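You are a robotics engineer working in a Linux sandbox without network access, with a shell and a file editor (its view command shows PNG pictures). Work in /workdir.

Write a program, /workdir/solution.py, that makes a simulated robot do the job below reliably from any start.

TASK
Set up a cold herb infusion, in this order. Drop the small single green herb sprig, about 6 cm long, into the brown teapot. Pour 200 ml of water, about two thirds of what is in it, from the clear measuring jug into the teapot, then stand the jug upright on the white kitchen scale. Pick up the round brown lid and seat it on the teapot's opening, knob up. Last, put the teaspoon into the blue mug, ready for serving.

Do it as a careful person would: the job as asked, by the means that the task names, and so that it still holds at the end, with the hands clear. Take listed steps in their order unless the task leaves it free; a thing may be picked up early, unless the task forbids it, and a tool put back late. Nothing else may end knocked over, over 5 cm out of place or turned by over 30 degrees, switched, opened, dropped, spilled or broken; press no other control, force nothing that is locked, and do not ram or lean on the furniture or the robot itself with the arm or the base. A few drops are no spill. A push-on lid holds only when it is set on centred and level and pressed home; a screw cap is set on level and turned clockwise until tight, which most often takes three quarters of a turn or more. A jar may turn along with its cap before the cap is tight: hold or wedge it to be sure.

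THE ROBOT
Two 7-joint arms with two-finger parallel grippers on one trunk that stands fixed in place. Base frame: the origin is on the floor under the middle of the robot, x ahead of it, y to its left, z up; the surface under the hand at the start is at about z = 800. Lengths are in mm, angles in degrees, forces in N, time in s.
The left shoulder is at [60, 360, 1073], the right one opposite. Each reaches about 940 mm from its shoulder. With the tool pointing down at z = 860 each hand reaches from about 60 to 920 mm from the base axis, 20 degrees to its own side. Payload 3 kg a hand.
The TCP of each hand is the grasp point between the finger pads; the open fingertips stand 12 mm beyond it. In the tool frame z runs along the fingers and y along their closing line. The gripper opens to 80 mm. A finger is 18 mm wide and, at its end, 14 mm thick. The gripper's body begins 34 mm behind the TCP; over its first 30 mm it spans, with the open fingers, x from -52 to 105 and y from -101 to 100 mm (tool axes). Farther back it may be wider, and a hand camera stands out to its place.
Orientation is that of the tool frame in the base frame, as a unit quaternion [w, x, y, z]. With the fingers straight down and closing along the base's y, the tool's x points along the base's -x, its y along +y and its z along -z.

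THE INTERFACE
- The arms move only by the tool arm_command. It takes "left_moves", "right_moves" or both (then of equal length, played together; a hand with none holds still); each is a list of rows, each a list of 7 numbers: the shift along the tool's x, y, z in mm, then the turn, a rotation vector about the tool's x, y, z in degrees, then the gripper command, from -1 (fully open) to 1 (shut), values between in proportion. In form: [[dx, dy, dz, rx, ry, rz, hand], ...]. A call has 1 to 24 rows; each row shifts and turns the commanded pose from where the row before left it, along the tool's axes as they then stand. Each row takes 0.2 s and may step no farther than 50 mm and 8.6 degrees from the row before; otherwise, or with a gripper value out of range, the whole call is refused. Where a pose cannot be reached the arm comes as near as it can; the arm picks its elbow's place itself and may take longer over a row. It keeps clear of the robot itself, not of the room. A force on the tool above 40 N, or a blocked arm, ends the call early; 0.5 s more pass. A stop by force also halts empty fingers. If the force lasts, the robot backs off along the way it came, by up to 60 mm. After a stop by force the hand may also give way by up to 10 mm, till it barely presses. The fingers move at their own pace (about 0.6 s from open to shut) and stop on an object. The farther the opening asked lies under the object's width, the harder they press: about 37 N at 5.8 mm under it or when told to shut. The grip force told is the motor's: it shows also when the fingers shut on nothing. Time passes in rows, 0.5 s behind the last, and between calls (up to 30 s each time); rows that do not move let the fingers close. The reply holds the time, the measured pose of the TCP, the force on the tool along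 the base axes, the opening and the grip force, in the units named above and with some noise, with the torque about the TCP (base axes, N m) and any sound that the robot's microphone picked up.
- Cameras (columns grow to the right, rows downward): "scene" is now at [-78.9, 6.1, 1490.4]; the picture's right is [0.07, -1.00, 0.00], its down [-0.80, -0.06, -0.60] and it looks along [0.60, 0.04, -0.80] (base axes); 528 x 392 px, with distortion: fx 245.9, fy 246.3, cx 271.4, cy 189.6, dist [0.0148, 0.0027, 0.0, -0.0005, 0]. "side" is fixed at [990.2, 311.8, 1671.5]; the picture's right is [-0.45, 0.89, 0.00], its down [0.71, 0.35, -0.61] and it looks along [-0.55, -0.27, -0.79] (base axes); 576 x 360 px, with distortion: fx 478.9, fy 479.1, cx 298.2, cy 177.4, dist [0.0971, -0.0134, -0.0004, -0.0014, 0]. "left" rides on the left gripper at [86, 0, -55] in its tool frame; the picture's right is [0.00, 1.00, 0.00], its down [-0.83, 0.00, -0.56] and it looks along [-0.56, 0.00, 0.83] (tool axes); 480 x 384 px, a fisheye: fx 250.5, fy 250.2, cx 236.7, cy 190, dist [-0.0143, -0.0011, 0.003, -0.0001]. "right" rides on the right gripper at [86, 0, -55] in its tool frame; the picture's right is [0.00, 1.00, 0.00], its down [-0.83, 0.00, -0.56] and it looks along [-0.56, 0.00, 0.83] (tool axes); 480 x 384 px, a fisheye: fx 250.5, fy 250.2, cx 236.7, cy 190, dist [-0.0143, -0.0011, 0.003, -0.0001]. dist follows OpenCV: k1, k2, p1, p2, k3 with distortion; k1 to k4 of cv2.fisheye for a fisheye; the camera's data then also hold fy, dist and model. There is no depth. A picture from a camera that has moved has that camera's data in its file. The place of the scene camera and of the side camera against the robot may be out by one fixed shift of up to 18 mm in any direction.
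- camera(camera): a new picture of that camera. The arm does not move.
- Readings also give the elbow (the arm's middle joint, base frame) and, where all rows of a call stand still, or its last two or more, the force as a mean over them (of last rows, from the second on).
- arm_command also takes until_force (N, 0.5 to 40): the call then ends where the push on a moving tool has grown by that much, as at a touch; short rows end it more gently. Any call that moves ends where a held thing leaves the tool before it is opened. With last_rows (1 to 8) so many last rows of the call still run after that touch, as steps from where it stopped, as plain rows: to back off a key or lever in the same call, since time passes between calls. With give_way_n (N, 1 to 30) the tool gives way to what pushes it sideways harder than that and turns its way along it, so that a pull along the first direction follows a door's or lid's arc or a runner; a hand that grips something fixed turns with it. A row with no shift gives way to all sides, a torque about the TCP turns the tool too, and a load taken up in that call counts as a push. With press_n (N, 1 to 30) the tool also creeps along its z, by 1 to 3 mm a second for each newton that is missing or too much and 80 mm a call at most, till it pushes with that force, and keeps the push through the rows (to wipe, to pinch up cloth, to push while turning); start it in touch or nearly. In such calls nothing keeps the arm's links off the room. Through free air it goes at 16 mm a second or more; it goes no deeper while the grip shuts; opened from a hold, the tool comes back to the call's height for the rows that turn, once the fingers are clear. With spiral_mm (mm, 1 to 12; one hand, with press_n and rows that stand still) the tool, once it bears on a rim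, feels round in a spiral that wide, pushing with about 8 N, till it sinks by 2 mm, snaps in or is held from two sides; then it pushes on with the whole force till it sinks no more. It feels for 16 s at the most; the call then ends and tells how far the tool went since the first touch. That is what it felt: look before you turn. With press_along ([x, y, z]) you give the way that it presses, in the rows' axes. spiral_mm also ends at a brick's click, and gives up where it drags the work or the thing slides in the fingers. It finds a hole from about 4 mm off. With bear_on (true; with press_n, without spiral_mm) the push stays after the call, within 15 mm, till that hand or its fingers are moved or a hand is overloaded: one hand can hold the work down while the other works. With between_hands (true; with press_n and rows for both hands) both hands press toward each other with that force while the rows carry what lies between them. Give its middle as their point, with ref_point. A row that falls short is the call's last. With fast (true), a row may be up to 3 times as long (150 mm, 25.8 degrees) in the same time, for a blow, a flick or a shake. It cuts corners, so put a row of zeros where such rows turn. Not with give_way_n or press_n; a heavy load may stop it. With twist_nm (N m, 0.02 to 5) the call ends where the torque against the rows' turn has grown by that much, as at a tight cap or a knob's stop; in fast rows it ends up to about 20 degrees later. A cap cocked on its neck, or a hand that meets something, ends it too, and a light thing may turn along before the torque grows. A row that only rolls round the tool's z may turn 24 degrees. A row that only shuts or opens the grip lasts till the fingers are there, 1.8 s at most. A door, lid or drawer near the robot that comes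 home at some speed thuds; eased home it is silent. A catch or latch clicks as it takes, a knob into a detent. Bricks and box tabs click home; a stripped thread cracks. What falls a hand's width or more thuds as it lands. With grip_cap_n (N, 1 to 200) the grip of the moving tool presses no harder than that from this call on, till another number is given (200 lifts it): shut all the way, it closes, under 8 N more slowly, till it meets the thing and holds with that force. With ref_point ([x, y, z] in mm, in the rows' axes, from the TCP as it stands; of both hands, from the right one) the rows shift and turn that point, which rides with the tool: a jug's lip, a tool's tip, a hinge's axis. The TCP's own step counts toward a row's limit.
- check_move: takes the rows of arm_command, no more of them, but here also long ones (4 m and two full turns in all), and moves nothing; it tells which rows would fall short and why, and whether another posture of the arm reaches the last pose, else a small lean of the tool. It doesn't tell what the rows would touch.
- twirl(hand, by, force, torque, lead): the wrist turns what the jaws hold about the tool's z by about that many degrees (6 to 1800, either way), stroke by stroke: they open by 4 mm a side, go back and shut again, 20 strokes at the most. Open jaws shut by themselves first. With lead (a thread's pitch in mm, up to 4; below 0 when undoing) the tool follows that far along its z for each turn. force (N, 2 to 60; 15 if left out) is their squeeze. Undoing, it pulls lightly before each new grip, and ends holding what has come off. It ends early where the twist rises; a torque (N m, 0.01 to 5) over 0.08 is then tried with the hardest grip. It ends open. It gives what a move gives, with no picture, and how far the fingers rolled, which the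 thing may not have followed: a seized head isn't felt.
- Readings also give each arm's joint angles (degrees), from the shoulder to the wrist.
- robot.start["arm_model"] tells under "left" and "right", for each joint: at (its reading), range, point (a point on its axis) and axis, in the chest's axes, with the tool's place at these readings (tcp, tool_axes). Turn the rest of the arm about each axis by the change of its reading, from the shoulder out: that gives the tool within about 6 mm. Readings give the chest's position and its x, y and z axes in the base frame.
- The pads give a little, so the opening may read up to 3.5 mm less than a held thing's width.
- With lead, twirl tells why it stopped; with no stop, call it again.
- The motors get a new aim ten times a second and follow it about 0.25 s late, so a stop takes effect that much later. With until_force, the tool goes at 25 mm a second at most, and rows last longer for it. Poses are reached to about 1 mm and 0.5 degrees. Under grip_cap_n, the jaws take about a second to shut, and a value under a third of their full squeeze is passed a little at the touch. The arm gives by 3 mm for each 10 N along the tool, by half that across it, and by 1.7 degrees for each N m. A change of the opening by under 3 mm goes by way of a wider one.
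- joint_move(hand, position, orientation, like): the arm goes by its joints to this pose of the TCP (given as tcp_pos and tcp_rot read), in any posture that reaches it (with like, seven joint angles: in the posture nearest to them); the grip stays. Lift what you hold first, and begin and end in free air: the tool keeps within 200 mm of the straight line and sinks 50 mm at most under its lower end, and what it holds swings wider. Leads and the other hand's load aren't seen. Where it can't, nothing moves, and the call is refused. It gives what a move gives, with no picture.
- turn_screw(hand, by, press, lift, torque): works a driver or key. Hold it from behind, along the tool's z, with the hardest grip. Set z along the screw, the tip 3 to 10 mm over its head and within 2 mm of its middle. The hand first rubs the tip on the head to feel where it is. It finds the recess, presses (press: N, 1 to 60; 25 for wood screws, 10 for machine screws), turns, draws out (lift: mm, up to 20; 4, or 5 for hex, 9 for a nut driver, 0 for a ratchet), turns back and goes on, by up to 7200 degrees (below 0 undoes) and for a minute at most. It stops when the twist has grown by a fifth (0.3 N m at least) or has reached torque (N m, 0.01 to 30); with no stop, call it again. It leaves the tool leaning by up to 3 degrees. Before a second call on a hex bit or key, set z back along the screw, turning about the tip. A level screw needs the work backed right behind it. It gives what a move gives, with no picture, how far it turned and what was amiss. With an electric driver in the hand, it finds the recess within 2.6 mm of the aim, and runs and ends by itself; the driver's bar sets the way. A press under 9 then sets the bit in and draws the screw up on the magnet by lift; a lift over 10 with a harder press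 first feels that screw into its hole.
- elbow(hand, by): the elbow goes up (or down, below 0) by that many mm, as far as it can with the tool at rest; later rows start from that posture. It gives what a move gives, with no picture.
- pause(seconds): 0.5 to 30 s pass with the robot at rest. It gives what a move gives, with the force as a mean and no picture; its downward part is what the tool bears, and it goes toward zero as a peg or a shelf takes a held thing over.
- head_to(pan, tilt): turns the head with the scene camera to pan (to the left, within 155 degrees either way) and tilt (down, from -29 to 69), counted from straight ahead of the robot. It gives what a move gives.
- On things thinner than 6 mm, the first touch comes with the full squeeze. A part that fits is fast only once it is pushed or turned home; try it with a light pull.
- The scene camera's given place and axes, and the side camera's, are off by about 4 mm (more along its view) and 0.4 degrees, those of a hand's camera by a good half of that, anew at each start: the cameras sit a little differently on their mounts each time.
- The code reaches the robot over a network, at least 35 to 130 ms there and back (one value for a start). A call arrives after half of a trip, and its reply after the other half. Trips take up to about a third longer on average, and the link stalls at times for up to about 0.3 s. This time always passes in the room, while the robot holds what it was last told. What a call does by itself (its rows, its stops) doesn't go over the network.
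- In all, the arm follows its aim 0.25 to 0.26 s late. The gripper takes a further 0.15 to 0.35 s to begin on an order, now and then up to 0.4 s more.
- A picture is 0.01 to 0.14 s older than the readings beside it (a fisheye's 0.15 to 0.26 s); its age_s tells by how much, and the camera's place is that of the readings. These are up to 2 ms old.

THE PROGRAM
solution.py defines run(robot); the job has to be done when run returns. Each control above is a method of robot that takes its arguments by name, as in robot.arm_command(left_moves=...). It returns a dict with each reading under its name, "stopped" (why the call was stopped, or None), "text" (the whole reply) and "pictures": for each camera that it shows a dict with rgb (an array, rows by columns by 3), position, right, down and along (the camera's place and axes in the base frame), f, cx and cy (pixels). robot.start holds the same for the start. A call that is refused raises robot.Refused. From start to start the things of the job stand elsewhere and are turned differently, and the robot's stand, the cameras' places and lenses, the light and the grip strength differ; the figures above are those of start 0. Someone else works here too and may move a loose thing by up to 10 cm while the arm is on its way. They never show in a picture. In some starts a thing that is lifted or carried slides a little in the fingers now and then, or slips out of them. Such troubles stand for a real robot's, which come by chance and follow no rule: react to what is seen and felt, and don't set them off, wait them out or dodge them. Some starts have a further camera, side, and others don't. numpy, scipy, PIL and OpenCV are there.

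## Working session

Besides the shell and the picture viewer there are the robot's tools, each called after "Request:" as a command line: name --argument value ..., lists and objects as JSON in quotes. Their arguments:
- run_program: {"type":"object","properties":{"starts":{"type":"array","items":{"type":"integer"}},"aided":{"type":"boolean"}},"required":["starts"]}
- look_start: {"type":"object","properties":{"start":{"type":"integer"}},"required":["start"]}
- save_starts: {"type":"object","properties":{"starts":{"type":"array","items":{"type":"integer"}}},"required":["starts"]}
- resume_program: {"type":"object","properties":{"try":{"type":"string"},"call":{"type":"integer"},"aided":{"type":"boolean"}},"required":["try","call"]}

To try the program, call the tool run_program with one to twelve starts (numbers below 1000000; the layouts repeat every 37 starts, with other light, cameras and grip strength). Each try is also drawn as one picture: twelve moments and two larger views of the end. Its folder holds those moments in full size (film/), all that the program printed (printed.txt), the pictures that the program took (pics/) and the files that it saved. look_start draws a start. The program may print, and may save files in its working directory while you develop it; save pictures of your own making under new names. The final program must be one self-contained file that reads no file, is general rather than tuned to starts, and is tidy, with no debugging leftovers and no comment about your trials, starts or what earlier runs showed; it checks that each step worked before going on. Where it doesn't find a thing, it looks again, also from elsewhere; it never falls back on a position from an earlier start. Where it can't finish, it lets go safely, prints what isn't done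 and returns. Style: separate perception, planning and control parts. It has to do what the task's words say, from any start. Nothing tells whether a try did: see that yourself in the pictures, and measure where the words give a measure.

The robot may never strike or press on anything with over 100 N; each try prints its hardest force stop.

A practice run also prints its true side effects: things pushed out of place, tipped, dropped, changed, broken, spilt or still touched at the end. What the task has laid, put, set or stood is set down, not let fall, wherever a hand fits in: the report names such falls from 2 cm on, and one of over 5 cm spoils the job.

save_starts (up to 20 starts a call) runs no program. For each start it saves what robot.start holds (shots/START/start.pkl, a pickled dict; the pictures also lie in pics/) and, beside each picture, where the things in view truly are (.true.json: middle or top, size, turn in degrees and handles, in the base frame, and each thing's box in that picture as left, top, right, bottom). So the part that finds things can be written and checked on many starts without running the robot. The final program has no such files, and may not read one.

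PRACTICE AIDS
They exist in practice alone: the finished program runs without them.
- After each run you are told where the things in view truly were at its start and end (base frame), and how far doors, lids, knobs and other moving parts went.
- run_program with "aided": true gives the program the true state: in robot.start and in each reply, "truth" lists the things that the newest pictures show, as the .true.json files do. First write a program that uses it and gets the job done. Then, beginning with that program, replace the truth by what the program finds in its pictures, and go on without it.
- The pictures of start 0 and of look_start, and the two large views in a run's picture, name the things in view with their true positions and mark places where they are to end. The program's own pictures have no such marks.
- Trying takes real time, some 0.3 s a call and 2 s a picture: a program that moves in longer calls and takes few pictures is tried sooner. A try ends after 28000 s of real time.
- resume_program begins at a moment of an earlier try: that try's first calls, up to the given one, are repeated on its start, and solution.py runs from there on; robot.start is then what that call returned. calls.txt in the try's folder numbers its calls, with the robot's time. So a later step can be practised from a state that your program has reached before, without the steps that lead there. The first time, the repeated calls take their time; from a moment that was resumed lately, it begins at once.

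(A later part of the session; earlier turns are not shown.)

```bash
cd /workdir/dev && cp -r src src_v6 && cat src/d_control.py
```

```text
# ======================================================================================
# Control
# ======================================================================================

# Places of the TCP for looking at the whole table: x, y to the arm's own side, and the tool's lean.
SURVEY_Z, STEREO_BASE = TABLE_Z + 360, 60.0
SURVEYS = (((490, 290, 16), (680, 170, 0)), ((470, 130, 16), (660, 340, 8)))
HOME, PARKING = (500, 420, 16), (430, 640, 16)
ATTEMPTS = 8
GRIP_WIDTHS = {"sprig": (2.0, 50.0), "jug": (2.0, 7.0), "lid": (15.0, 23.0), "spoon": (1.2, 33.0)}
EMPTY_WIDTH = 0.8


class Setback(Exception):
    """A step did not go as planned, and may be tried again."""


class GiveUp(Exception):
    """The job cannot be finished."""


def required(plan, trouble):
    if plan is None:
        raise Setback(trouble)
    return plan


# What a hand holds, the pose and the width with which it took it up, and the opening that frees it.
Load = namedtuple("Load", "name rest width opening")


class Arm:
    """One arm with its gripper and camera. aim is the pose that it was last told to take, and anchor the
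    best guess at the robot's own commanded pose, from which the next rows count."""

    def __init__(self, robot, side):
        self.robot, self.side = robot, side
        self.reading = start = robot.start
        self.chain = Chain(start["arm_model"][side], np.array(start["chest position"]), np.array(start["chest axes"]))
        self.aim = np.zeros(7)
        self.aim = self.anchor = self.measured()
        self.asked_opening = self.opening
        self.load = None
        self.home = self.high_pose(*HOME)
        self.home_joints = self.chain.follow(self.joints, subdivide(np.array([[self.aim, self.home]]), 30, 10))[2][0]

    @property
    def joints(self):
        return np.array(self.reading[self.side + "_joint angles"])

    @property
    def opening(self):
        return self.reading[self.side + "_grip_width"]

    def measured(self):
        w, x, y, z = self.reading[self.side + "_tcp_rot"]
        axes = Rotation.from_quat([x, y, z, w]).as_matrix()
        return make_pose(self.reading[self.side + "_tcp_pos"], spin_of(axes, self.aim[3]), axes)

    def high_pose(self, x, y, lean):
        return make_pose((x, y if self.side == "left" else -y, SURVEY_Z), 0, turn(Y, lean) @ DOWN)

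    def play(self, poses, **options):
        """Sends the poses as rows. Returns why the robot stopped early, or None."""
        grip = np.clip(1 - self.asked_opening / 40, -1, 1)
        path = np.vstack([self.anchor, poses])
        for first in range(0, len(poses), 24):
            part = path[first:first + 25]
            axes = tool_axes(part)
            back = axes[:-1].swapaxes(1, 2)
            shifts = (back @ np.diff(part[:, :3], axis=0)[..., None])[..., 0]
            turns = Rotation.from_matrix(back @ axes[1:]).as_rotvec(degrees=True)
            rows = np.column_stack([shifts, turns, np.full(len(shifts), grip)])
            self.reading = self.robot.arm_command(**{self.side + "_moves": rows.tolist()}, **options)
            self.aim = part[len(part) // 2]
            stopped = self.reading["stopped"] or self.falls_short(part[-1])
            if stopped:
                self.aim = self.anchor = self.measured()
                return stopped
        self.aim = path[-1]
        self.anchor = (self.aim + self.measured()) / 2
        return None

    def falls_short(self, pose):
        """Says so if the arm is not at the pose, even after a moment to catch up."""
        for _ in range(3):
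            if np.linalg.norm(self.measured()[:3] - pose[:3]) < 8:
                return None
            self.reading = self.robot.pause(seconds=0.5)
        return "it falls short of its pose"

    def path(self, keys, step, turn_step):
        return subdivide(np.array([self.anchor, *keys]), step, turn_step)

    def check_load(self):
        if self.load and self.opening < EMPTY_WIDTH:
            name, self.load = self.load.name, None
            raise Setback(f"the {name} is no longer in the hand")

    def grip_change(self):
        """The change of the opening since last asked. A thing that shifts between the pads changes it."""
        before, self.load = self.load.width, self.load._replace(width=self.opening)
        return abs(self.opening - before)

    def move(self, *keys, step=40.0, turn_step=8.0, **options):
        """Goes through the key poses, and checks that it got there with what it holds."""
        stopped = self.play(self.path(keys, step, turn_step), **options)
        self.check_load()
        if stopped:
            raise Setback(f"the {self.side} arm stopped ({stopped})")

    def lower(self, pose):
        """A slow move that gives up at any touch."""
        self.move(pose, step=5, until_force=6)

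    def touch(self, pose, force=4.0, step=2.0):
        """Creeps towards the pose until the hand feels a touch. Tells whether it did."""
        stopped = self.play(self.path([pose], step, 2), until_force=force)
        self.check_load()
        return stopped is not None

    def preset(self, opening):
        """Lets the fingers go to this opening during the next move."""
        self.asked_opening = opening

    def grasp(self, name):
        """Shuts the fingers, and checks that they hold something of the right width."""
        rest, opening = self.aim, self.asked_opening
        self.preset(0)
        self.play([self.anchor] * 3)
        width, (least, most) = self.opening, GRIP_WIDTHS[name]
        if not least <= width <= most:
            self.release(opening)
            raise Setback(f"the fingers missed the {name}: they shut to {width} mm")
        self.load = Load(name, rest, width, opening)

    def release(self, opening):
        self.load = None
        self.preset(opening)
        self.play([self.anchor] * 3)

    def set_down(self, rest):
        """Carries the load to where rest has it on the table, lowers it until it touches and lets go."""
        high = max(self.aim[2], rest[2] + 45)
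        if np.hypot(*(self.aim - rest)[:2]) > 15:
            high = max(high, CARRY_Z + PINCH_HEIGHT)
        self.move(at_height(self.aim, high), at_height(rest, high), shifted(rest, 45 * Z), step=18, turn_step=5)
        self.touch(rest, step=2.5)
        self.release(self.load.opening)

    def wait(self, seconds):
        self.reading = self.robot.pause(seconds=seconds)
        self.check_load()

    def rise(self, z=TRAVEL_Z, step=25.0):
        if self.aim[2] < z:
            self.move(at_height(self.aim, z), step=step)

    def go_home(self):
        """Up out of the way and back to the first posture, which also clears any drift of the elbow."""
        if np.allclose(self.aim, self.home):
            return
        for z, step in ((TRAVEL_Z, 15), (TRAVEL_Z + 115, 35)):
            if self.aim[2] < z:
                self.play(self.path([at_height(self.aim, z)], step, 8))
        self.preset(80)
        x, y, z, w = Rotation.from_matrix(tool_axes(self.home)).as_quat()
        try:
            self.reading = self.robot.joint_move(hand=self.side, position=self.home[:3].tolist(),
                                                 orientation=[w, x, y, z], like=self.home_joints.tolist())
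            self.aim = self.anchor = self.home
            if self.reading["stopped"]:
                self.aim = self.anchor = self.measured()
        except self.robot.Refused:
            self.play(self.path([self.home], 40, 8))

    def park(self):
        """From home further out, so that the other arm has the whole table."""
        self.move(self.high_pose(*PARKING))

    def picture(self):
        """A picture is a little older than its readings, so the arm first comes to rest."""
        self.wait(0.5)
        return Picture(self.robot.camera(camera=self.side)["pictures"][self.side], self.measured(), self.opening)


class Job:
    """The steps of the job, each with a check of its result."""

    def __init__(self, robot):
        self.left, self.right = self.arms = Arm(robot, "left"), Arm(robot, "right")
        self.things = {}        # where each thing stands, or stood before it was picked up
        self.clutter = None
        self.placed = set()     # what has been let go of at its goal, and what it rests on
        self.attempt = 0        # how often the present step has failed
        self.final_tilt, self.poured = FINAL_TILT, False

    # ---- Looking ---------------------------------------------------------------------

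    def survey(self, *needed):
        """Finds the things and the clutter from above; looks from elsewhere if one is missing."""
        kept = {name: thing for name, thing in self.things.items() if name in self.placed}
        pictures = []
        for spots in SURVEYS:
            for arm in self.arms:
                arm.go_home()
            for arm in self.arms:
                for (x, y, lean), further in product(spots, (0, STEREO_BASE)):
                    arm.move(arm.high_pose(x + further, y, lean))
                    pictures.append(arm.picture())
                arm.move(arm.home)
            found = {name: locate(name, pictures[::2]) for name in BULK if name not in self.placed}
            self.things = {**kept, **{name: thing for name, thing in found.items() if thing}}
            missing = [name for name in needed if name not in self.things]
            if not missing:
                self.clutter = Clutter(pictures, self.things)
                return
        raise GiveUp("cannot find the " + " or the ".join(missing))

    def sight(self, name, picture):
        return required(locate(name, [picture], self.things[name]), f"the {name} is no longer where it was")

    def confirm(self, name, picture):
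        """Measures a thing once more, and checks that it has stayed in its place."""
        seen = self.sight(name, picture)
        moved, slant = seen.distance_to(self.things[name]), seen.distance_to(Thing(*picture.position[:2]))
        if moved > 10 + 0.05 * slant:       # a slanting view is less exact
            raise Setback(f"the {name} is {moved:.0f} mm from where it was")
        return seen

    def spin_for(self, arm, name, lookout, near, unlike=None):
        spin = plan_spin(arm, self.obstacles(), lambda spin: [lookout(self.things[name], spin)], near, unlike)
        return required(spin, f"there is no room to look at the {name}")

    def follow(self, arm, name, lookout, **pace):
        """Goes to the lookout pose for a thing and measures it, again if it was not where expected."""
        for _ in range(4):
            before = self.things[name]
            arm.move(lookout(before), **pace)
            self.things[name] = self.sight(name, arm.picture())
            if self.things[name].distance_to(before) < 12:
                return self.things[name]
        raise Setback(f"the {name} does not stay in one place")

    def inspect(self, arm, name, lookout, judge, near=None):
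        """Judges a result at a thing from a lookout, and from a second side if the first does not show it."""
        thing, spin = self.things[name], None
        arm.preset(70)
        for _ in range(2):
            spin = self.spin_for(arm, name, lookout, arm.aim[3] if near is None else near, unlike=spin)
            arm.move(lookout(thing, spin))
            picture = arm.picture()
            seen = thing if name in self.placed else locate(name, [picture], thing)
            verdict = seen and judge(picture, seen)
            if verdict:
                return verdict
        return False

    def obstacles(self, *without):
        return Obstacles(self.things, self.clutter, [*without, *(arm.load.name for arm in self.arms if arm.load)])

    def working_arm(self):
        return max(self.arms, key=lambda arm: np.abs(arm.aim - arm.home).sum())

    # ---- Picking up and putting back -------------------------------------------------

    def pick(self, name, planner, arms):
        """Grasps a thing that lies on the table, looking again at each stage on the way to it."""
        def plan(candidates):
            grasp = required(planner(candidates, self.obstacles(name), self.things[name]),
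                             f"there is no room to grasp the {name}")
            grasp.arm.preset(grasp.opening)
            return grasp

        grasp = plan(arms)
        arm = grasp.arm
        spin = plan_spin(arm, self.obstacles(name), near=grasp.pose[3],
                         path=lambda spin: [table_lookout(self.things[name], spin), *from_above(grasp.pose)])
        required(spin, f"there is no room to look at the {name}")
        planned_for = self.follow(arm, name, lambda thing: table_lookout(thing, spin))
        pose = plan([arm]).pose
        arm.move(*from_above(pose)[:-1])
        arm.lower(shifted(pose, 60 * Z))
        thing = self.confirm(name, arm.picture())
        pose = shifted(pose, thing.point((0, 0, 0)) - planned_for.point((0, 0, 0)))
        arm.lower(shifted(pose, 20 * Z))
        if arm.touch(shifted(pose, 4 * Z), force=3, step=1) or arm.touch(pose, force=3, step=0.5):
            arm.move(shifted(arm.aim, 0.6 * Z))
        arm.grasp(name)
        back, pose = turn(Z, -planned_for.yaw), arm.measured()
        return arm, Hold(back @ (pose[:3] - thing.point((0, 0, 0))), back @ tool_axes(pose))

    def set_aside(self, arm, hold, body, next_path):
        """Sets the load down in a free place, where it can be grasped better and leaves room at the sprig."""
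        rest = plan_rest(arm, self.obstacles(), hold, body, next_path, away_from=self.things.get("sprig"))
        arm.set_down(required(rest, f"there is no free place for the {arm.load.name}"))

    def recover(self):
        """Puts back what the hands hold and takes them out of the way."""
        for arm in self.arms:
            for where_it_was in (True, False):
                try:
                    if arm.load:
                        arm.set_down(arm.load.rest if where_it_was else at_height(arm.aim, arm.load.rest[2]))
                except Setback as why:
                    print(f"While putting a thing back: {why}.")
            if arm.load:
                arm.release(arm.load.opening)
            arm.go_home()

    def over_pot(self, arm, low_z, beyond):
        """Carries what the hand holds to the teapot and measures its mouth. Returns the hand's spin."""
        pot = self.things["teapot"]
        arm.rise(TRAVEL_Z + 15)
        spin = plan_spin(arm, self.obstacles("teapot"), near=arm.aim[3], path=lambda spin: [
            pot_lookout(pot, spin, beyond), *(make_pose((pot.x, pot.y, z), spin) for z in (TRAVEL_Z, low_z))])
        required(spin, "the teapot is out of reach")
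        self.follow(arm, "teapot", lambda pot: pot_lookout(pot, spin, beyond), step=18)
        return spin

    # ---- The sprig -------------------------------------------------------------------

    def jug_blocks_sprig(self):
        """Whether the full jug leaves no grasp of the sprig, or only a poor one that keeps failing."""
        def best_merit(*without):
            grasp = plan_sprig_grasp(self.arms, self.obstacles("sprig", *without), self.things["sprig"])
            return grasp.merit if grasp else -np.inf

        crowded = best_merit()
        return (crowded == -np.inf or self.attempt >= 3) and best_merit("jug") > crowded + 0.5

    def drop_sprig(self):
        self.survey("sprig", "teapot")
        if self.jug_blocks_sprig():
            self.right.park()
            self.measure_jug()
            self.shift_jug()
            self.survey("sprig", "teapot")
        arm, _ = self.pick("sprig", plan_sprig_grasp, self.arms)
        arm.move(shifted(arm.aim, 60 * Z), step=12)
        release_z = TABLE_Z + POT_HEIGHT - 2
        spin, pot = self.over_pot(arm, release_z, beyond=0), self.things["teapot"]
        arm.move(make_pose((pot.x, pot.y, release_z + 40), spin), step=25)
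        arm.lower(make_pose((pot.x, pot.y, release_z), spin))
        arm.release(40)
        self.placed.add("sprig")
        arm.move(shifted(arm.aim, 35 * Z), step=12)
        arm.rise()

    def sprig_is_done(self):
        if self.inspect(self.working_arm(), "teapot", pot_lookout, sprig_is_in):
            self.placed.add("sprig")
        elif "sprig" in self.placed:
            # It was let go inside the mouth, so it can only be out of sight in there unless it shows elsewhere.
            self.placed.remove("sprig")
            self.survey("teapot")
            if "sprig" not in self.things:
                self.placed.add("sprig")
        if "sprig" in self.placed:
            self.things.pop("sprig", None)
        return "sprig" in self.placed

    # ---- The water -------------------------------------------------------------------

    def take_jug(self, pinch):
        arm, jug = self.left, self.things["jug"]
        grasp = pinch.hold.grasp(jug, pinch.spin)
        arm.preset(PINCH_OPENING)
        arm.move(at_height(grasp, TRAVEL_Z + 60), shifted(grasp, 60 * Z))
        if "jug" not in self.placed:
            self.confirm("jug", arm.picture())
        arm.move(grasp, step=4, until_force=4)
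        arm.grasp("jug")
        arm.move(shifted(arm.aim, (CARRY_Z - jug.z) * Z), step=12)

    def measure_jug(self):
        """Looking at the jug from two opposite sides cancels the camera's error, which leaves room for the
        fingers beside the handle."""
        first = self.follow(self.left, "jug", lambda jug: jug_lookout(jug, -90))
        self.left.move(jug_lookout(first, 90))
        second = self.confirm("jug", self.left.picture())
        yaw = first.yaw + wrap(second.yaw - first.yaw) / 2
        self.things["jug"] = Thing((first.x + second.x) / 2, (first.y + second.y) / 2, yaw)

    def find_pinch(self):
        """Measures the teapot and the jug closely and plans the pour."""
        self.survey("jug", "teapot", "scale")
        self.right.park()
        spin = self.spin_for(self.left, "teapot", pot_lookout, near=0)
        self.follow(self.left, "teapot", lambda pot: pot_lookout(pot, spin))
        self.left.move(make_pose((*self.things["jug"][:2], TRAVEL_Z + 80), spin))
        if "jug" not in self.placed:
            self.measure_jug()
        return plan_pour(self.left, self.obstacles("jug"), self.things["jug"], self.things["teapot"])

    def shift_jug(self):
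        pinch = required(plan_shifting_pinch(self.left, self.obstacles("jug"), self.things["jug"]),
                         "there is no room to grasp the jug")
        self.take_jug(pinch)
        self.placed.discard("jug")
        self.set_aside(self.left, pinch.hold, JUG_BODY, pinch_path)

    def pour(self, hold, yaw):
        """Tips the jug in stages, and only as long as it sits in the fingers as it did."""
        arm, pot = self.left, self.things["teapot"]
        arm.move(hold.lookout(pot, yaw), step=18, turn_step=6)
        picture = arm.picture()
        self.confirm("teapot", picture)
        if arm.grip_change() > 0.3 and jug_slide(picture, hold) > 15:
            raise Setback("the jug has slid down in the fingers")
        brisk, gentle = 3.0, 0.5        # degrees a row, before and while the water runs
        stages = [((0,), brisk), ((20, 40), brisk), ((52,), brisk),
                  ((55, 62), gentle), ((65, 68), gentle), ((self.final_tilt,), gentle)]
        try:
            for tilts, turn_step in stages:
                if arm.grip_change() > 0.6:
                    raise Setback("the grip on the jug has changed")
                arm.move(*(hold.pouring(pot, yaw, tilt) for tilt in tilts), step=15, turn_step=turn_step)
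            self.poured = True
            arm.wait(4)
        finally:
            # The way back is higher, in case the jug has slid down in the fingers.
            arm.move(arm.aim, *(shifted(hold.pouring(pot, yaw, tilt), 25 * (tilt < 50) * Z)
                                for tilt in POUR_TILTS[::-1] if tilt < hold.tilt(arm.aim) - 1), step=15, turn_step=3)

    def stand_jug(self, hold):
        arm = self.left
        yaw = required(plan_jug_stand(arm, self.obstacles("scale"), hold, self.things["scale"]),
                       "the scale is out of reach")
        scale = self.follow(arm, "scale", lambda scale: hold.upright(np.r_[scale.point(PAN_MIDDLE)[:2], CARRY_Z], yaw),
                            step=18, turn_step=6)
        foot = scale.point(PAN_MIDDLE)
        stand = hold.upright(foot, yaw)
        arm.move(shifted(stand, 45 * Z), step=15)
        if not arm.touch(shifted(stand, -8 * Z), step=2.5):
            raise Setback("the jug met no scale")
        arm.release(PINCH_OPENING)
        self.things["jug"] = Thing(foot[0], foot[1], yaw, foot[2])
        self.placed |= {"jug", "scale"}
        arm.move(shifted(arm.aim, -50 * tool_axes(arm.aim)[:, 2]), step=15)
        arm.rise(TRAVEL_Z + 40)

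    def pour_water(self):
        pinch = self.find_pinch()
        if pinch is None or pinch.clearance < 15:
            self.shift_jug()
            pinch = required(self.find_pinch(), "there is no way to pour from where the jug stands")
        self.take_jug(pinch)
        if not self.poured:
            self.pour(pinch.hold, pinch.pour_yaw)
        self.stand_jug(pinch.hold)

    def water_is_done(self):
        """The scale tells how much is left in the jug. If that is too much, the next pour goes steeper."""
        if not (self.poured and "jug" in self.placed):
            return False
        weight = self.inspect(self.left, "scale", display_lookout, read_scale, near=self.things["scale"].yaw)
        if not weight:
            print("The jug was felt to stand on the scale, but the display cannot be read.")
            return True
        print(f"The scale shows {weight} g: about {200 + FINAL_WEIGHT - weight} ml have left the jug.")
        if weight > FINAL_WEIGHT + WEIGHT_TOLERANCE:
            # A new pinch may hold the jug a little differently, so the tilt is made up only in part.
            self.final_tilt += min(0.5 * (weight - FINAL_WEIGHT) / GRAMS_PER_DEGREE, 1.0)
            self.poured = False
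        return self.poured

    # ---- The lid ---------------------------------------------------------------------

    def seat_lid(self):
        self.survey("lid", "teapot")
        arm, hold = self.pick("lid", plan_lid_grasp, self.arms)
        seat_z = TABLE_Z + LID_SEAT_HEIGHT + hold.place[2]
        arm.move(shifted(arm.aim, 60 * Z), step=12)
        # The same camera measures the lid in the hand and the mouth, so that its own error cancels.
        offset = (hold.place + lid_slip(arm.picture(), hold)) * (1, 1, 0) @ hold.axes
        spin, pot = self.over_pot(arm, seat_z, beyond=52), self.things["teapot"]
        seat = make_pose(np.array([pot.x, pot.y, seat_z]) + turn(Z, spin) @ DOWN @ offset, spin)
        arm.move(shifted(seat, 30 * Z), step=25)
        if not arm.touch(shifted(seat, -8 * Z), force=6):
            raise Setback("the lid met no teapot")
        if arm.aim[2] > seat_z + 5:
            raise Setback(f"the lid stops {arm.aim[2] - seat_z:.0f} mm above its seat")
        arm.release(44)
        self.things["lid"] = pot._replace(z=TABLE_Z + LID_SEAT_HEIGHT)
        self.placed |= {"lid", "teapot"}
        arm.rise()

    def lid_is_done(self):
        if "lid" in self.placed and not self.inspect(self.working_arm(), "teapot", pot_lookout, mouth_is_shut):
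            self.placed -= {"lid", "teapot"}
        return "lid" in self.placed

    # ---- The spoon -------------------------------------------------------------------

    def take_spoon(self, planner):
        arm, hold = self.pick("spoon", planner, [self.right])
        arm.move(shifted(arm.aim, 130 * Z), step=15)
        arm.rise(TRAVEL_Z + 30)
        return Hold(hold.place * (1, 0, 1), hold.axes)      # the fingers have centred it

    def serve_spoon(self):
        arm = self.right
        self.survey("spoon", "mug")
        grasp = plan_serving_grasp([arm], self.obstacles("spoon"), self.things["spoon"])
        if grasp is None or grasp.clearance < 9:
            self.set_aside(arm, self.take_spoon(plan_shifting_grasp), SPOON_BODY, serving_path)
            self.survey("spoon", "mug")
        hold = self.take_spoon(plan_serving_grasp)
        spin = self.spin_for(arm, "mug", mug_lookout, near=arm.aim[3])
        mug = self.follow(arm, "mug", lambda mug: mug_lookout(mug, spin), step=25)
        path = plan_spoon_stand(arm, self.obstacles("mug"), mug, hold)
        if path is None:
            self.set_aside(arm, hold, SPOON_BODY, serving_path)
            raise Setback("the spoon could not go into the mug as it was held")
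        high, entry, low = path
        arm.move(high, entry, step=20)
        if arm.touch(low, force=2.5, step=3) and arm.aim[2] > low[2] + 10:
            raise Setback(f"the spoon stops {arm.aim[2] - low[2]:.0f} mm above the mug's floor")
        arm.release(15)
        self.placed.add("spoon")
        del self.things["spoon"]
        arm.move(shifted(arm.aim, 70 * Z), step=8)
        arm.rise(TRAVEL_Z + 40)

    def spoon_is_done(self):
        if "spoon" in self.placed and not self.inspect(self.right, "mug", rim_lookout, spoon_is_in):
            self.placed.remove("spoon")
        return "spoon" in self.placed

    # ---- The whole job ---------------------------------------------------------------

    def guarded(self, action):
        """The action's result, or None after a setback."""
        try:
            return action()
        except Setback as why:
            print(f"Setback: {why}.")
            self.recover()
            return None

    def accomplish(self, step, is_done):
        done = False
        for self.attempt in range(ATTEMPTS):
            if done is not None:        # if only the check was cut short, only the check is repeated
                self.guarded(step)
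            done = self.guarded(is_done)
            if done:
                return
        raise GiveUp(f"{ATTEMPTS} attempts did not do it")


def run(robot):
    job = Job(robot)
    steps = [("the sprig into the teapot", job.drop_sprig, job.sprig_is_done),
             ("200 ml of water into the teapot and the jug onto the scale", job.pour_water, job.water_is_done),
             ("the lid onto the teapot", job.seat_lid, job.lid_is_done),
             ("the teaspoon into the mug", job.serve_spoon, job.spoon_is_done)]
    try:
        while steps:
            job.accomplish(*steps[0][1:])
            steps.pop(0)
        print("All four steps are done.")
    except Exception as why:        # whatever stops the job, the hands still let go safely
        print(f"Stopping: {why}. Not done: " + "; ".join(step[0] for step in steps) + ".")
    job.recover()
```

```bash
cd /workdir/dev && cat src/a_geometry.py src/c_planning.py
```

```text
"""Sets up a cold herb infusion: sprig, water, lid, spoon.

The file has four parts: geometry (poses and the shapes of the things), perception (finding the
things in the hand cameras' pictures), planning (grasps and paths that are in reach and clear) and
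control (moving the arms and checking each step). Lengths are in mm, angles in degrees.
"""
from collections import namedtuple
from functools import lru_cache
from itertools import product

import cv2
import numpy as np
from scipy import ndimage
from scipy.spatial.transform import Rotation

# ======================================================================================
# Geometry
# ======================================================================================

TABLE_Z = 800.0
Y, Z = np.eye(3)[1:]
DOWN = np.diag([-1.0, 1.0, -1.0])       # tool axes with the fingers pointing straight down
HAND_CAMERA = np.array([86.0, 0.0, -55.0])
FINGERTIP = 12.0

# Shapes of the things; heights count from the surface that they stand on.
POT_HEIGHT, POT_MOUTH = 119.0, 39.0
JUG_HEIGHT, JUG_RIM, JUG_FOOT, JUG_WALL_SLOPE = 145.0, 58.5, 48.0, 4.0
JUG_WATER_LEVEL = 43.0
JUG_LIP = np.array([-72.0, 0.0, 142.0])  # jug axes: x towards the handle, z up
LID_RADIUS, LID_EDGE_HEIGHT, LID_HEIGHT = 42.5, 12.0, 40.0
LID_SEAT_HEIGHT = 109.5                  # of the lid's underside when it sits on the teapot
MUG_HEIGHT, MUG_RADIUS, MUG_FLOOR = 95.0, 39.0, 6.0
SCALE_HEIGHT = 18.0
PAN_MIDDLE, DISPLAY_MIDDLE = (22.0, 0.0, SCALE_HEIGHT), (-84.0, 0.0, SCALE_HEIGHT)
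SPOON_TIP = 70.0                         # from the spoon's middle to either end
# Along the spoon: distance from its middle, half width and height.
SPOON_PROFILE = np.array([(-68, 2.5, 2.5), (-62, 4.3, 2), (-50, 4, 2), (-30, 3.3, 5), (0, 2.2, 10), (20, 2, 13),
                          (25, 5, 12), (31, 10.5, 11), (40, 14, 10), (50, 14.3, 9), (60, 11.5, 8), (67, 6.5, 7),
                          (70, 1, 6.5)])

# Each thing as upright cylinders: (offset along its yaw, offset across, radius, height).
BULK = {
    "teapot": [(0, 0, 70, 85), (0, 0, 60, 108), (0, 0, 47, 119), (-78, 0, 18, 70),
               (-100, 0, 14, 100), (-119, 0, 11, 119), (80, 0, 11, 102), (98, 0, 11, 102),
               (113, 0, 11, 92)],
    "jug": [(0, 0, 60, 145), (-58, 0, 15, 145), (70, 0, 13, 139), (88, 0, 14, 136)],
    "lid": [(0, 0, 43, 22), (0, 0, 11, 40)],
    "mug": [(0, 0, 39, 95), (48, 0, 10, 88), (66, 0, 11, 82)],
    "scale": [(a, b, 52, 19) for a in (-65, 0, 65) for b in (-40, 40)],
    "sprig": [(-15, 0, 16, 12), (15, 0, 16, 12)],
    "spoon": [(a, 0, 9, 14) for a in range(-64, 30, 15)] + [(38, 0, 16, 12), (55, 0, 16, 12)],
}


class Thing(namedtuple("Thing", "x y yaw z", defaults=(0.0, TABLE_Z))):
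    """Where a thing stands. The yaw points to the handle (teapot, jug, mug), to the bowl (spoon),
    along the stem (sprig) or away from the display (scale)."""

    def point(self, local):
        """Base-frame position of points given in the thing's own axes."""
        return np.asarray(local, float) @ turn(Z, self.yaw).T + [self.x, self.y, self.z]

    def distance_to(self, other):
        return float(np.hypot(self.x - other.x, self.y - other.y))


# How a hand holds a thing: the tool's place and axes in the thing's own axes.
Hold = namedtuple("Hold", "place axes")


def turn(axis, degrees):
    return Rotation.from_rotvec(np.radians(degrees) * np.asarray(axis, float)).as_matrix()


def heading(degrees):
    """Horizontal unit vector(s) at the given azimuth."""
    angle = np.radians(degrees)
    return np.stack([np.cos(angle), np.sin(angle), np.zeros_like(angle)], -1)


def grid_points(xs, ys, zs):
    return np.array(list(product(xs, ys, zs)), float)


def wrap(degrees):
    return (degrees + 180.0) % 360.0 - 180.0


# A pose is a vector of 7: the TCP's position, a spin about the vertical that is not wrapped (so that
# a path knows which way round the wrist goes) and a lean from straight down as a rotation vector.
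# Poses are interpolated linearly.

def make_pose(position, spin, axes=None):
    if axes is None:
        return np.array([*position, spin, 0.0, 0.0, 0.0])
    lean = Rotation.from_matrix(turn(Z, -spin) @ axes @ DOWN).as_rotvec(degrees=True)
    return np.array([*position, spin, *lean])


def tool_axes(poses):
    flat = np.reshape(poses, (-1, 7))
    rotation = (Rotation.from_euler("z", flat[:, 3:4], degrees=True)
                * Rotation.from_rotvec(flat[:, 4:], degrees=True))
    return (rotation.as_matrix() @ DOWN).reshape(*np.shape(poses)[:-1], 3, 3)


def spin_of(axes, near):
    """The spin, within half a turn of near, that leaves the least lean for these tool axes."""
    spin = np.degrees(np.arctan2(-axes[1, 0] - axes[0, 1], axes[1, 1] - axes[0, 0]))
    return near + wrap(spin - near)


def shifted(pose, shift):
    return pose + np.r_[shift, np.zeros(4)]


def at_height(pose, z):
    return shifted(pose, (z - pose[2]) * Z)


def subdivide(paths, step, turn_step):
    """Poses along paths (..., keys, 7) at most step and turn_step apart, without the first key."""
    parts = []
    for k in range(paths.shape[-2] - 1):
        start = paths[..., k:k + 1, :]
        change = paths[..., k + 1:k + 2, :] - start
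        shift = np.linalg.norm(change[..., :3], axis=-1).max()
        swing = (np.abs(change[..., 3]) + np.linalg.norm(change[..., 4:], axis=-1)).max()
        count = int(max(1, np.ceil(shift / step), np.ceil(swing / turn_step)))
        parts.append(start + change * (np.arange(1, count + 1) / count)[:, None])
    return np.concatenate(parts, axis=-2)


# ======================================================================================
# Planning
# ======================================================================================

TRAVEL_Z = TABLE_Z + 200        # TCP height at which the fingers pass over all of the job's things
ELBOW_STRAIGHT = 27.0           # reading of the fourth joint at full stretch
GOOD_MARGIN, LEAST_MARGIN = 18.0, 2.0   # distance from the joint limits
DEXTERITY_DEGREES = 500.0       # turns the arm's manipulability into such a distance
TIP_GAP = 2.2                   # the fingertips close this far above the table


class Chain:
    """Kinematics of one arm. Like the robot, it follows a path with the least joint motion."""

    def __init__(self, model, chest, chest_axes):
        self.zero = np.array(model["at"])
        self.limits = np.array(model["range"])
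        self.limits[3, 0] = ELBOW_STRAIGHT
        self.points = np.array(model["point"]) @ chest_axes + chest
        axes = np.array(model["axis"]) @ chest_axes
        self.axes = axes / np.linalg.norm(axes, axis=1, keepdims=True)
        self.tcp = np.array(model["tcp"]) @ chest_axes + chest
        self.tool = (np.array(model["tool_axes"]) @ chest_axes).T

    def forward(self, joints):
        """TCP position, tool axes and each joint's point and axis, for postures (n, 7)."""
        rotation, shift = np.tile(np.eye(3), (len(joints), 1, 1)), np.zeros((len(joints), 3))
        points, axes = [], []
        for point, axis, angle in zip(self.points, self.axes, (joints - self.zero).T):
            points.append(rotation @ point + shift)
            axes.append(rotation @ axis)
            rotation = rotation @ Rotation.from_rotvec(angle[:, None] * axis, degrees=True).as_matrix()
            shift = points[-1] - rotation @ point
        return rotation @ self.tcp + shift, rotation @ self.tool, np.stack(points, 1), np.stack(axes, 1)

    def follow(self, joints, poses):
        """Tracks paths (n, m, 7). Returns each path's least distance from a joint limit or a singular
        posture (negative if it is out of reach), the joints' points at every pose, and the last postures."""
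        joints = np.tile(np.asarray(joints, float), (len(poses), 1))
        margin, trace = np.full(len(poses), np.inf), []
        for goal, goal_axes in zip(poses[..., :3].swapaxes(0, 1), tool_axes(poses).swapaxes(0, 1)):
            for _ in range(3):
                tcp, tool, points, axes = self.forward(joints)
                twist = Rotation.from_matrix(goal_axes @ tool.swapaxes(1, 2)).as_rotvec()
                error = np.hstack([(goal - tcp) / 1000, twist])
                jacobian = np.concatenate([np.cross(axes, (tcp[:, None] - points) / 1000), axes], 2)
                gram = jacobian.swapaxes(1, 2) @ jacobian + 1e-4 * np.eye(6)
                step = (jacobian @ np.linalg.solve(gram, error[..., None]))[..., 0]
                joints += np.clip(np.degrees(step), -25, 25)
            room = np.minimum(joints - self.limits[:, 0], self.limits[:, 1] - joints).min(1)
            room = np.minimum(room, DEXTERITY_DEGREES * np.sqrt(np.linalg.det(gram)))
            missed = np.linalg.norm(goal - tcp, axis=1)
            margin = np.minimum(margin, np.where(missed > 10, np.minimum(room, -missed), room))
            trace.append(points)
        return margin, np.stack(trace, 1), joints


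HAND_BODY = np.vstack([
    grid_points((-21, 0, 21), np.linspace(-101, 101, 15), (-35,)),
    grid_points((-27, 27), np.linspace(-103, 103, 11), (-68,)),
    grid_points((-32, 32), np.linspace(-104, 104, 9), (-110,)),
    grid_points((-52,), (-18, 0, 18), (-46, -82)),
    grid_points((55,), (0,), (-78,)),
    grid_points((76, 94, 110), (-18, 0, 18), (-52, -80)),
    *[48 * heading(np.arange(0, 360, 45)) + z * Z for z in (-140, -190)],
])
JUG_BODY = np.vstack([
    *[np.interp(z, (0, JUG_HEIGHT), (JUG_FOOT, JUG_RIM)) * heading(np.arange(0, 360, 20)) + z * Z
      for z in np.linspace(0, JUG_HEIGHT, 6)],
    [JUG_LIP, (0, 0, 0), (100, 0, 30), (101, 0, 80), (100, 0, 130)],
])


def finger_points(opening):
    return np.vstack([grid_points((-9, 9), (-opening / 2 - out, opening / 2 + out), (z,))
                      for out, z in ((14, FINGERTIP), (17, -6), (27, -25))])


class Obstacles:
    """Distances to the known things and to the clutter."""

    def __init__(self, things, clutter, without=()):
        self.clutter = clutter
        self.cylinders = [(*thing.point((along, across, height)), radius)
                          for name, thing in things.items() if name not in without
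                          for along, across, radius, height in BULK[name]]

    def distance(self, points):
        points = points.astype(np.float32)
        nearest = self.clutter.distance(points)
        for x, y, top, radius in np.float32(self.cylinders):
            beside = np.hypot(points[..., 0] - x, points[..., 1] - y) - radius
            above = points[..., 2] - top
            apart = np.hypot(np.maximum(beside, 0), np.maximum(above, 0))
            nearest = np.minimum(nearest, apart + np.minimum(np.maximum(beside, above), 0))
        return nearest

    def clearance(self, poses, points):
        """Least distance of points that ride with the tool, (k, 3) or (n, k, 3), on paths (n, m, 7)."""
        points = np.broadcast_to(points, (len(poses), *np.shape(points)[-2:]))
        least = []
        for batch in np.array_split(np.arange(len(poses)), 1 + len(poses) // 40):
            placed = points[batch, None] @ tool_axes(poses[batch]).swapaxes(-1, -2) + poses[batch, :, None, :3]
            least.append(self.distance(placed).min(axis=(1, 2)))
        return np.concatenate(least)


Rating = namedtuple("Rating", "margin clearance")


def rate(arm, paths, obstacles, opening):
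    """Joint margin and clearance of the arm on each path (n, keys, 7), starting where it is now. A path that
    is out of reach has no clearance."""
    paths = np.asarray(paths)
    poses = subdivide(np.concatenate([np.tile(arm.aim, (len(paths), 1, 1)), paths], 1), 60, 20)
    margin, joints, _ = arm.chain.follow(arm.joints, poses)
    clearance = np.full(len(paths), -np.inf)
    ok = margin >= LEAST_MARGIN
    if ok.any():
        poses, wrist, elbow = poses[ok], joints[ok][:, :, 5], joints[ok][:, :, 3]
        forearm = np.stack([wrist + share * (elbow - wrist) for share in (0, 0.25, 0.5)], 2)
        lowest = (poses[..., 2:3] + tool_axes(poses)[..., 2, :] @ HAND_BODY.T).min(axis=(1, 2))
        clearance[ok] = np.min([obstacles.clearance(poses, np.vstack([HAND_BODY, finger_points(opening)])),
                                obstacles.distance(forearm).min(axis=(1, 2)) - 80,
                                2 * (lowest - TABLE_Z)], axis=0)
    return Rating(margin, clearance)


def rate_with_load(arm, paths, obstacles, opening, holds, body, carried):
    """Like rate, also for the held thing's body between the keys given by the slice carried."""
    paths = np.array(paths)
    margin, clearance = rate(arm, paths, obstacles, opening)
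    ok = np.isfinite(clearance)
    if ok.any():
        points = np.array([(body - hold.place) @ hold.axes for hold in holds])[ok]
        room = obstacles.clearance(subdivide(paths[ok, carried], 50, 20), points)
        clearance[ok] = np.minimum(clearance[ok], 2 * room)     # a load is meant to come close to its goal
    return Rating(margin, clearance)


def merit(rating, good_clearance):
    """At most 2, for a path with plenty of room; it falls ever faster as room runs out."""
    shortfall = (np.clip(1 - rating.margin / GOOD_MARGIN, 0, None) ** 2 / 2
                 + np.clip(1 - rating.clearance / good_clearance, 0, None) ** 2 * 2)
    return 2 - shortfall


def best_of(options, merits, rating):
    """The option of most merit among those that are in reach and touch nothing, or None."""
    merits = np.where(rating.clearance > 0, merits, -np.inf)
    return options[np.argmax(merits)] if np.isfinite(merits.max()) else None


def spins_like(spin, period=360):
    """All spins that equal the given one, up to the period, and that a wrist might reach."""
    return np.arange((spin + 290) % period - 290, 290, period)


def held_pose(place, axes, hold, near_spin):
    """Tool pose that puts a held thing at place with the given axes."""
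    tool = axes @ hold.axes
    return make_pose(place + axes @ hold.place, spin_of(tool, near_spin), tool)


# ---- Looking -------------------------------------------------------------------------

def viewpoint(target, distance, spin):
    """Pose from which the hand camera sees the target from nearly above, in the free middle of its picture."""
    axes = turn(Z, spin) @ turn(Y, 12) @ DOWN
    sight = turn(Z, spin) @ turn(Y, -8) @ -Z
    return make_pose(target - distance * sight - axes @ HAND_CAMERA, spin, axes)


def table_lookout(thing, spin):
    return viewpoint(thing.point((0, 0, 0)), 290, spin)


def jug_lookout(jug, spin):
    return viewpoint(jug.point((0, 0, 100)), 265, spin)


def pot_lookout(pot, spin, beyond=52.0):
    """Pose from which the camera sees the whole mouth; the hand stands beyond it by enough to look past the lid."""
    return make_pose(np.array([pot.x, pot.y, TRAVEL_Z + 15]) + beyond * heading(spin), spin)


def mug_lookout(mug, spin):
    """Pose from which the camera sees the mug beside the held spoon."""
    return make_pose(np.array([mug.x, mug.y, TRAVEL_Z + 50]) + 45 * heading(spin) + 85 * heading(spin + 90), spin)


def rim_lookout(mug, spin):
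    return viewpoint(mug.point((0, 0, MUG_HEIGHT)), 260, spin)


def display_lookout(scale, spin):
    return viewpoint(scale.point(DISPLAY_MIDDLE), 270, spin)


def plan_spin(arm, obstacles, path, near, unlike=None):
    """The spin with which the arm has most room on path(spin); preferably near one spin and unlike another."""
    spins = np.arange(-180, 181, 15)
    rating = rate(arm, [path(spin) for spin in spins], obstacles, arm.opening if arm.load else arm.asked_opening)
    merits = merit(rating, 40) - np.abs(spins - near) / 3000
    if unlike is not None:
        merits -= 0.5 * (np.abs(wrap(spins - unlike)) < 60)
    return best_of(spins, merits, rating)


# ---- Grasping and setting aside ------------------------------------------------------

Grasp = namedtuple("Grasp", "arm pose opening merit clearance")


def from_above(pose):
    return [at_height(pose, TRAVEL_Z + 30), at_height(pose, TRAVEL_Z - 20), pose]


def low_grip(spot, pitch, spin, gap):
    """Tool pose with the fingertips astride a spot of the table, leaning by pitch about their closing line."""
    axes = turn(Z, spin) @ turn(Y, pitch) @ DOWN
    depth = -(finger_points(0) @ axes[2]).min()
    return make_pose(spot - 8 * axes[:, 2] * (1, 1, 0) + (depth + gap) * Z, spin, axes)


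def best_grasp(arms, obstacles, options, opening, good_clearance=22.0):
    """The best of the options (pose, penalty) for any of the arms, approached from above."""
    paths = np.array([from_above(pose) for pose, _ in options])
    penalties = np.array([penalty for _, penalty in options])
    grasps = []
    for arm in arms:
        rating = rate(arm, paths, obstacles, opening)
        stretch = np.linalg.norm(paths[:, -1, :3] - arm.chain.points[0], axis=1)
        turning = np.abs(paths[:, -1, 3] - arm.aim[3])
        merits = merit(rating, good_clearance) - penalties - turning / 3000 - stretch / 5000
        k = best_of(range(len(paths)), merits, rating)
        if k is not None:
            grasps.append(Grasp(arm, paths[k, -1], opening, merits[k], rating.clearance[k]))
    return max(grasps, key=lambda grasp: grasp.merit, default=None)


def plan_sprig_grasp(arms, obstacles, sprig):
    """Best upright and square to the stem. Leaning fingertips are low only at one corner and may climb onto
    a leaf, and fingers that shut nearly along the stem may flick it away: these are for tight places."""
    grasps = []
    for skews, opening in (((-15, 0, 15), 54), ((-75, -60, -45, -30, 30, 45, 60, 75, 90), 76)):
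        options = [(low_grip(sprig.point((0, 0, 0)), pitch, spin, 0 if pitch else TIP_GAP),
                    (skew / 70) ** 2 + (abs(skew) > 45) + 0.7 * (pitch != 0) + (pitch / 120) ** 2)
                   for skew, pitch in product(skews, range(-45, 46, 15)) for spin in spins_like(sprig.yaw + skew, 180)]
        grasps.append(best_grasp(arms, obstacles, options, opening))
    return max(filter(None, grasps), key=lambda grasp: grasp.merit, default=None)


def plan_lid_grasp(arms, obstacles, lid):
    place = lid.point((0, 0, LID_HEIGHT - 2))
    return best_grasp(arms, obstacles, [(make_pose(place, spin), 0) for spin in range(-210, 211, 15)], opening=44)


def plan_rest(arm, obstacles, hold, body, next_path, away_from=None):
    """Pose that sets the held thing down on a free part of the arm's side of the table, turned so that
    next_path(thing, spin) has room. body is the thing's points in its own axes."""
    edge, side = obstacles.clutter.table_edge, np.sign(arm.home[1])
    spots = grid_points(edge + np.arange(100, 301, 25), side * np.arange(-75, 451, 25), (TABLE_Z + 5,))
    appeal = (np.minimum(obstacles.distance(spots), 150) + 3 * np.minimum(obstacles.clutter.bare_radius(spots), 70)
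              - 0.15 * np.linalg.norm(spots - arm.aim[:3], axis=1))
    if away_from:
        appeal += 3 * np.minimum(np.linalg.norm(spots - away_from.point((0, 0, 0)), axis=1), 200)
    paths = []
    for spot, yaw in product(spots[np.argsort(-appeal)[:16]], range(0, 360, 30)):
        thing = Thing(spot[0], spot[1], yaw)
        rest = held_pose(thing.point((0, 0, 0)), turn(Z, yaw), hold, arm.aim[3])
        high = at_height(rest, arm.aim[2])
        paths.append([arm.aim, high, rest, high, *next_path(thing, rest[3])])
    rating = rate_with_load(arm, paths, obstacles, 44, [hold] * len(paths), body, slice(0, 3))
    return best_of([path[2] for path in paths], merit(rating, 80), rating)


# ---- The jug -------------------------------------------------------------------------
# The handle lets the full jug swivel between the pads, so the hand pinches the jug's wall just beside
# the handle, far above the water and opposite the spout.

PINCH_BESIDE_HANDLE, PINCH_RADIUS, PINCH_HEIGHT, PINCH_OPENING = 28.0, 55.6, 114.0, 34.0
CARRY_Z = TABLE_Z + POT_HEIGHT + 35     # height of the jug's foot on its way
LIP_BEHIND = 10.0                       # the lip stays this far behind the middle of the mouth,
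POUR_TILTS = (0.0, 20.0, 40.0, 55.0, 65.0, 80.0)
LIP_ABOVE = (177.0, 132.0, 78.0, 42.0, 29.0, 19.0)          # and this high over it at those tilts

# What stays in a tipped jug depends only on the tilt. With 200 of its 300 ml gone, the jug weighs 260 g.
FINAL_TILT, FINAL_WEIGHT, GRAMS_PER_DEGREE, WEIGHT_TOLERANCE = 73.7, 260, 13.0, 15


class JugHold:
    """A pinch of the jug's wall at an azimuth from the handle, with the hand facing either way round."""

    def __init__(self, azimuth, facing):
        self.spin = azimuth + facing * 90
        self.place = PINCH_RADIUS * heading(azimuth) + PINCH_HEIGHT * Z
        self.axes = turn(heading(azimuth + 90), JUG_WALL_SLOPE) @ turn(Z, self.spin) @ DOWN
        # Tipping halfway between the spout and the point opposite the pinch keeps the spout lowest
        # and halves the twist between the pads.
        self.flow = -heading(azimuth / 2)

    def upright(self, foot, yaw):
        """Tool pose for the jug standing with its foot's middle at the given place."""
        return held_pose(foot, turn(Z, yaw), self, yaw + self.spin)

    def grasp(self, jug, near_spin):
        return held_pose(jug.point((0, 0, 0)), turn(Z, jug.yaw), self, near_spin)

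    def pouring(self, pot, yaw, tilt):
        """Tool pose for the jug tipped by tilt with its lip over the teapot's mouth."""
        jug_axes = turn(Z, yaw) @ turn(np.cross(Z, self.flow), tilt)
        height = POT_HEIGHT + np.interp(tilt, POUR_TILTS, LIP_ABOVE)
        lip = pot.point((0, 0, height)) - LIP_BEHIND * turn(Z, yaw) @ self.flow
        return make_pose(lip + jug_axes @ (self.place - JUG_LIP), yaw + self.spin, jug_axes @ self.axes)

    def lookout(self, pot, yaw):
        """Pose short of pouring, from which the camera sees the teapot's mouth past the jug's glass."""
        axes = turn(Z, yaw)
        foot = np.array([pot.x, pot.y, CARRY_Z]) + axes @ (65 * heading(self.spin) + 2.2 * self.place * (1, 1, 0))
        return self.upright(foot, yaw)

    def tilt(self, pose):
        return float(np.degrees(np.arccos(min(1, (tool_axes(pose) @ self.axes.T)[2, 2]))))


Pinch = namedtuple("Pinch", "hold spin clearance pour_yaw", defaults=(None,))


def pinch_options(jug, azimuths):
    """Each way to pinch the jug at those azimuths, with the path that takes it up."""
    for hold in (JugHold(side * azimuth, facing) for azimuth in azimuths for side in (1, -1) for facing in (1, -1)):
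        for spin in spins_like(jug.yaw + hold.spin):
            grasp = hold.grasp(jug, spin)
            yield hold, spin, [at_height(grasp, TRAVEL_Z + 60), grasp, shifted(grasp, (CARRY_Z - jug.z) * Z)]


def pinch_path(jug, near_spin):
    """Path that measures the jug from both sides and then pinches it beside the handle."""
    grasp = JugHold(PINCH_BESIDE_HANDLE, 1).grasp(jug, near_spin)
    return [jug_lookout(jug, -90), jug_lookout(jug, 90), at_height(grasp, TRAVEL_Z + 60), grasp]


def plan_pour(arm, obstacles, jug, pot):
    """Chooses the pinch together with the side of the teapot to pour from."""
    options, paths = [], []
    for hold, spin, approach in pinch_options(jug, [PINCH_BESIDE_HANDLE]):
        for yaw in np.arange(-240, 241, 12) - hold.spin:
            options.append((hold, spin, yaw))
            paths.append(approach + [hold.lookout(pot, yaw)] + [hold.pouring(pot, yaw, tilt) for tilt in POUR_TILTS])
    holds = [hold for hold, _, _ in options]
    rating = rate_with_load(arm, paths, obstacles, PINCH_OPENING, holds, JUG_BODY, slice(2, None))
    merits = merit(rating, 40) - np.array([abs(yaw + hold.spin - spin) for hold, spin, yaw in options]) / 2500
    pinches = [Pinch(hold, spin, room, yaw) for (hold, spin, yaw), room in zip(options, rating.clearance)]
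    return best_of(pinches, merits, rating)


def plan_shifting_pinch(arm, obstacles, jug):
    """Any pinch that lifts the jug out of a tight place."""
    holds, spins, paths = zip(*pinch_options(jug, range(30, 121, 15)))
    rating = rate(arm, paths, obstacles, PINCH_OPENING)
    merits = merit(rating, 50) - np.abs(np.array(spins) - arm.aim[3]) / 2500
    return best_of([Pinch(*option) for option in zip(holds, spins, rating.clearance)], merits, rating)


def plan_jug_stand(arm, obstacles, hold, scale):
    """Yaw with which to stand the held jug on the scale; the handle is kept off the display."""
    foot, yaws = scale.point(PAN_MIDDLE), np.arange(-240, 241, 12) - hold.spin
    paths = [[arm.aim, hold.upright(np.r_[foot[:2], CARRY_Z], yaw), hold.upright(foot, yaw)] for yaw in yaws]
    rating = rate_with_load(arm, paths, obstacles, PINCH_OPENING, [hold] * len(yaws), JUG_BODY, slice(None))
    over_display = np.abs(wrap(yaws - scale.yaw)) > 135
    merits = merit(rating, 50) - np.abs(yaws + hold.spin - arm.aim[3]) / 2500 - 0.3 * over_display
    return best_of(yaws, merits, rating)


# ---- The spoon -----------------------------------------------------------------------

SPOON_OPENING = 26.0
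SPOON_WAIST = -18.0     # here the handle arches high enough off the table for a firm grip
SPOON_BODY = np.vstack([SPOON_PROFILE * (1, side, 1) for side in (1, -1)])


def spoon_grip(spoon, along, pitch, spin):
    """Tool pose with the fingertips astride the spoon, along mm from its middle. With a positive pitch
    the fingers point towards the bowl."""
    gap = np.clip(np.interp(along - 5, *SPOON_PROFILE[:, ::2].T) - 4, -1, TIP_GAP)
    return low_grip(spoon.point((along, 0, 0)), -pitch * np.sign(heading(spin) @ heading(spoon.yaw)), spin, gap)


def serving_path(spoon, near_spin):
    """Path to the best grasp for standing the spoon in the mug."""
    return from_above(spoon_grip(spoon, SPOON_WAIST, 30, near_spin + wrap(spoon.yaw + 180 - near_spin)))


def plan_serving_grasp(arms, obstacles, spoon):
    """A slanted grasp of the handle, from which the spoon can be stood in the mug."""
    slants = ((14, 180), (22, 180), (30, 180), (36, 180), (14, 0), (20, 0))
    options = [(spoon_grip(spoon, SPOON_WAIST, pitch, spin), abs(pitch - 30) / 50)
               for pitch, facing in slants for spin in spins_like(spoon.yaw + facing)]
    return best_grasp(arms, obstacles, options, SPOON_OPENING, good_clearance=18)


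def plan_shifting_grasp(arms, obstacles, spoon):
    """Any grasp that lifts the spoon out of a tight place."""
    places = {SPOON_WAIST: 0.0, -35: 0.15, -55: 0.4, 0: 0.3, 46: 0.4}       # with how much less sure they hold
    options = [(spoon_grip(spoon, along, pitch, spin), places[along] + (skew / 35) ** 2 + (pitch / 100) ** 2)
               for along, pitch, skew in product(places, range(-45, 46, 15), range(-30, 31, 15))
               for spin in spins_like(spoon.yaw + skew, 180)]
    return best_grasp(arms, obstacles, options, opening=38, good_clearance=16)


def spoon_path(mug, azimuth, lean, hold, near_spin):
    """Tool poses that bring the spoon's tip down over the middle of the mug's mouth and slide it to the floor,
    with the handle leaning towards azimuth."""
    axes = turn(Z, azimuth + 180) @ turn(Y, 90 - lean)
    aside = (MUG_HEIGHT / 2 * np.tan(np.radians(lean)) - 2) * heading(azimuth)
    tips = mug.point(grid_points((0,), (0,), (MUG_HEIGHT + 55, MUG_HEIGHT + 12, MUG_FLOOR + 4)))
    tips[-1] -= aside
    return [held_pose(tip - SPOON_TIP * axes[:, 0], axes, hold, near_spin) for tip in tips]


def plan_spoon_stand(arm, obstacles, mug, hold):
    """The best of the paths that lower the held spoon into the mug."""
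    paths, penalties = [], []
    for azimuth, lean in product(range(0, 360, 15), (15, 22)):
        for spin in spins_like(spoon_path(mug, azimuth, lean, hold, 0)[0][3]):
            paths.append(spoon_path(mug, azimuth, lean, hold, spin))
            over_handle = abs(wrap(azimuth - mug.yaw)) < 40
            penalties.append(abs(spin - arm.aim[3]) / 2500 + (22 - lean) / 60 + 0.3 * over_handle)
    margin, clearance = rate(arm, paths, obstacles, SPOON_OPENING)
    # The fingers reach into the mug, but the rest of the hand has to stay clear of it.
    over_mug = Obstacles({"mug": mug}, obstacles.clutter).clearance(np.array(paths), HAND_BODY)
    rating = Rating(margin, np.minimum(clearance, 2 * over_mug))
    return best_of(paths, merit(rating, 24) - penalties, rating)
```

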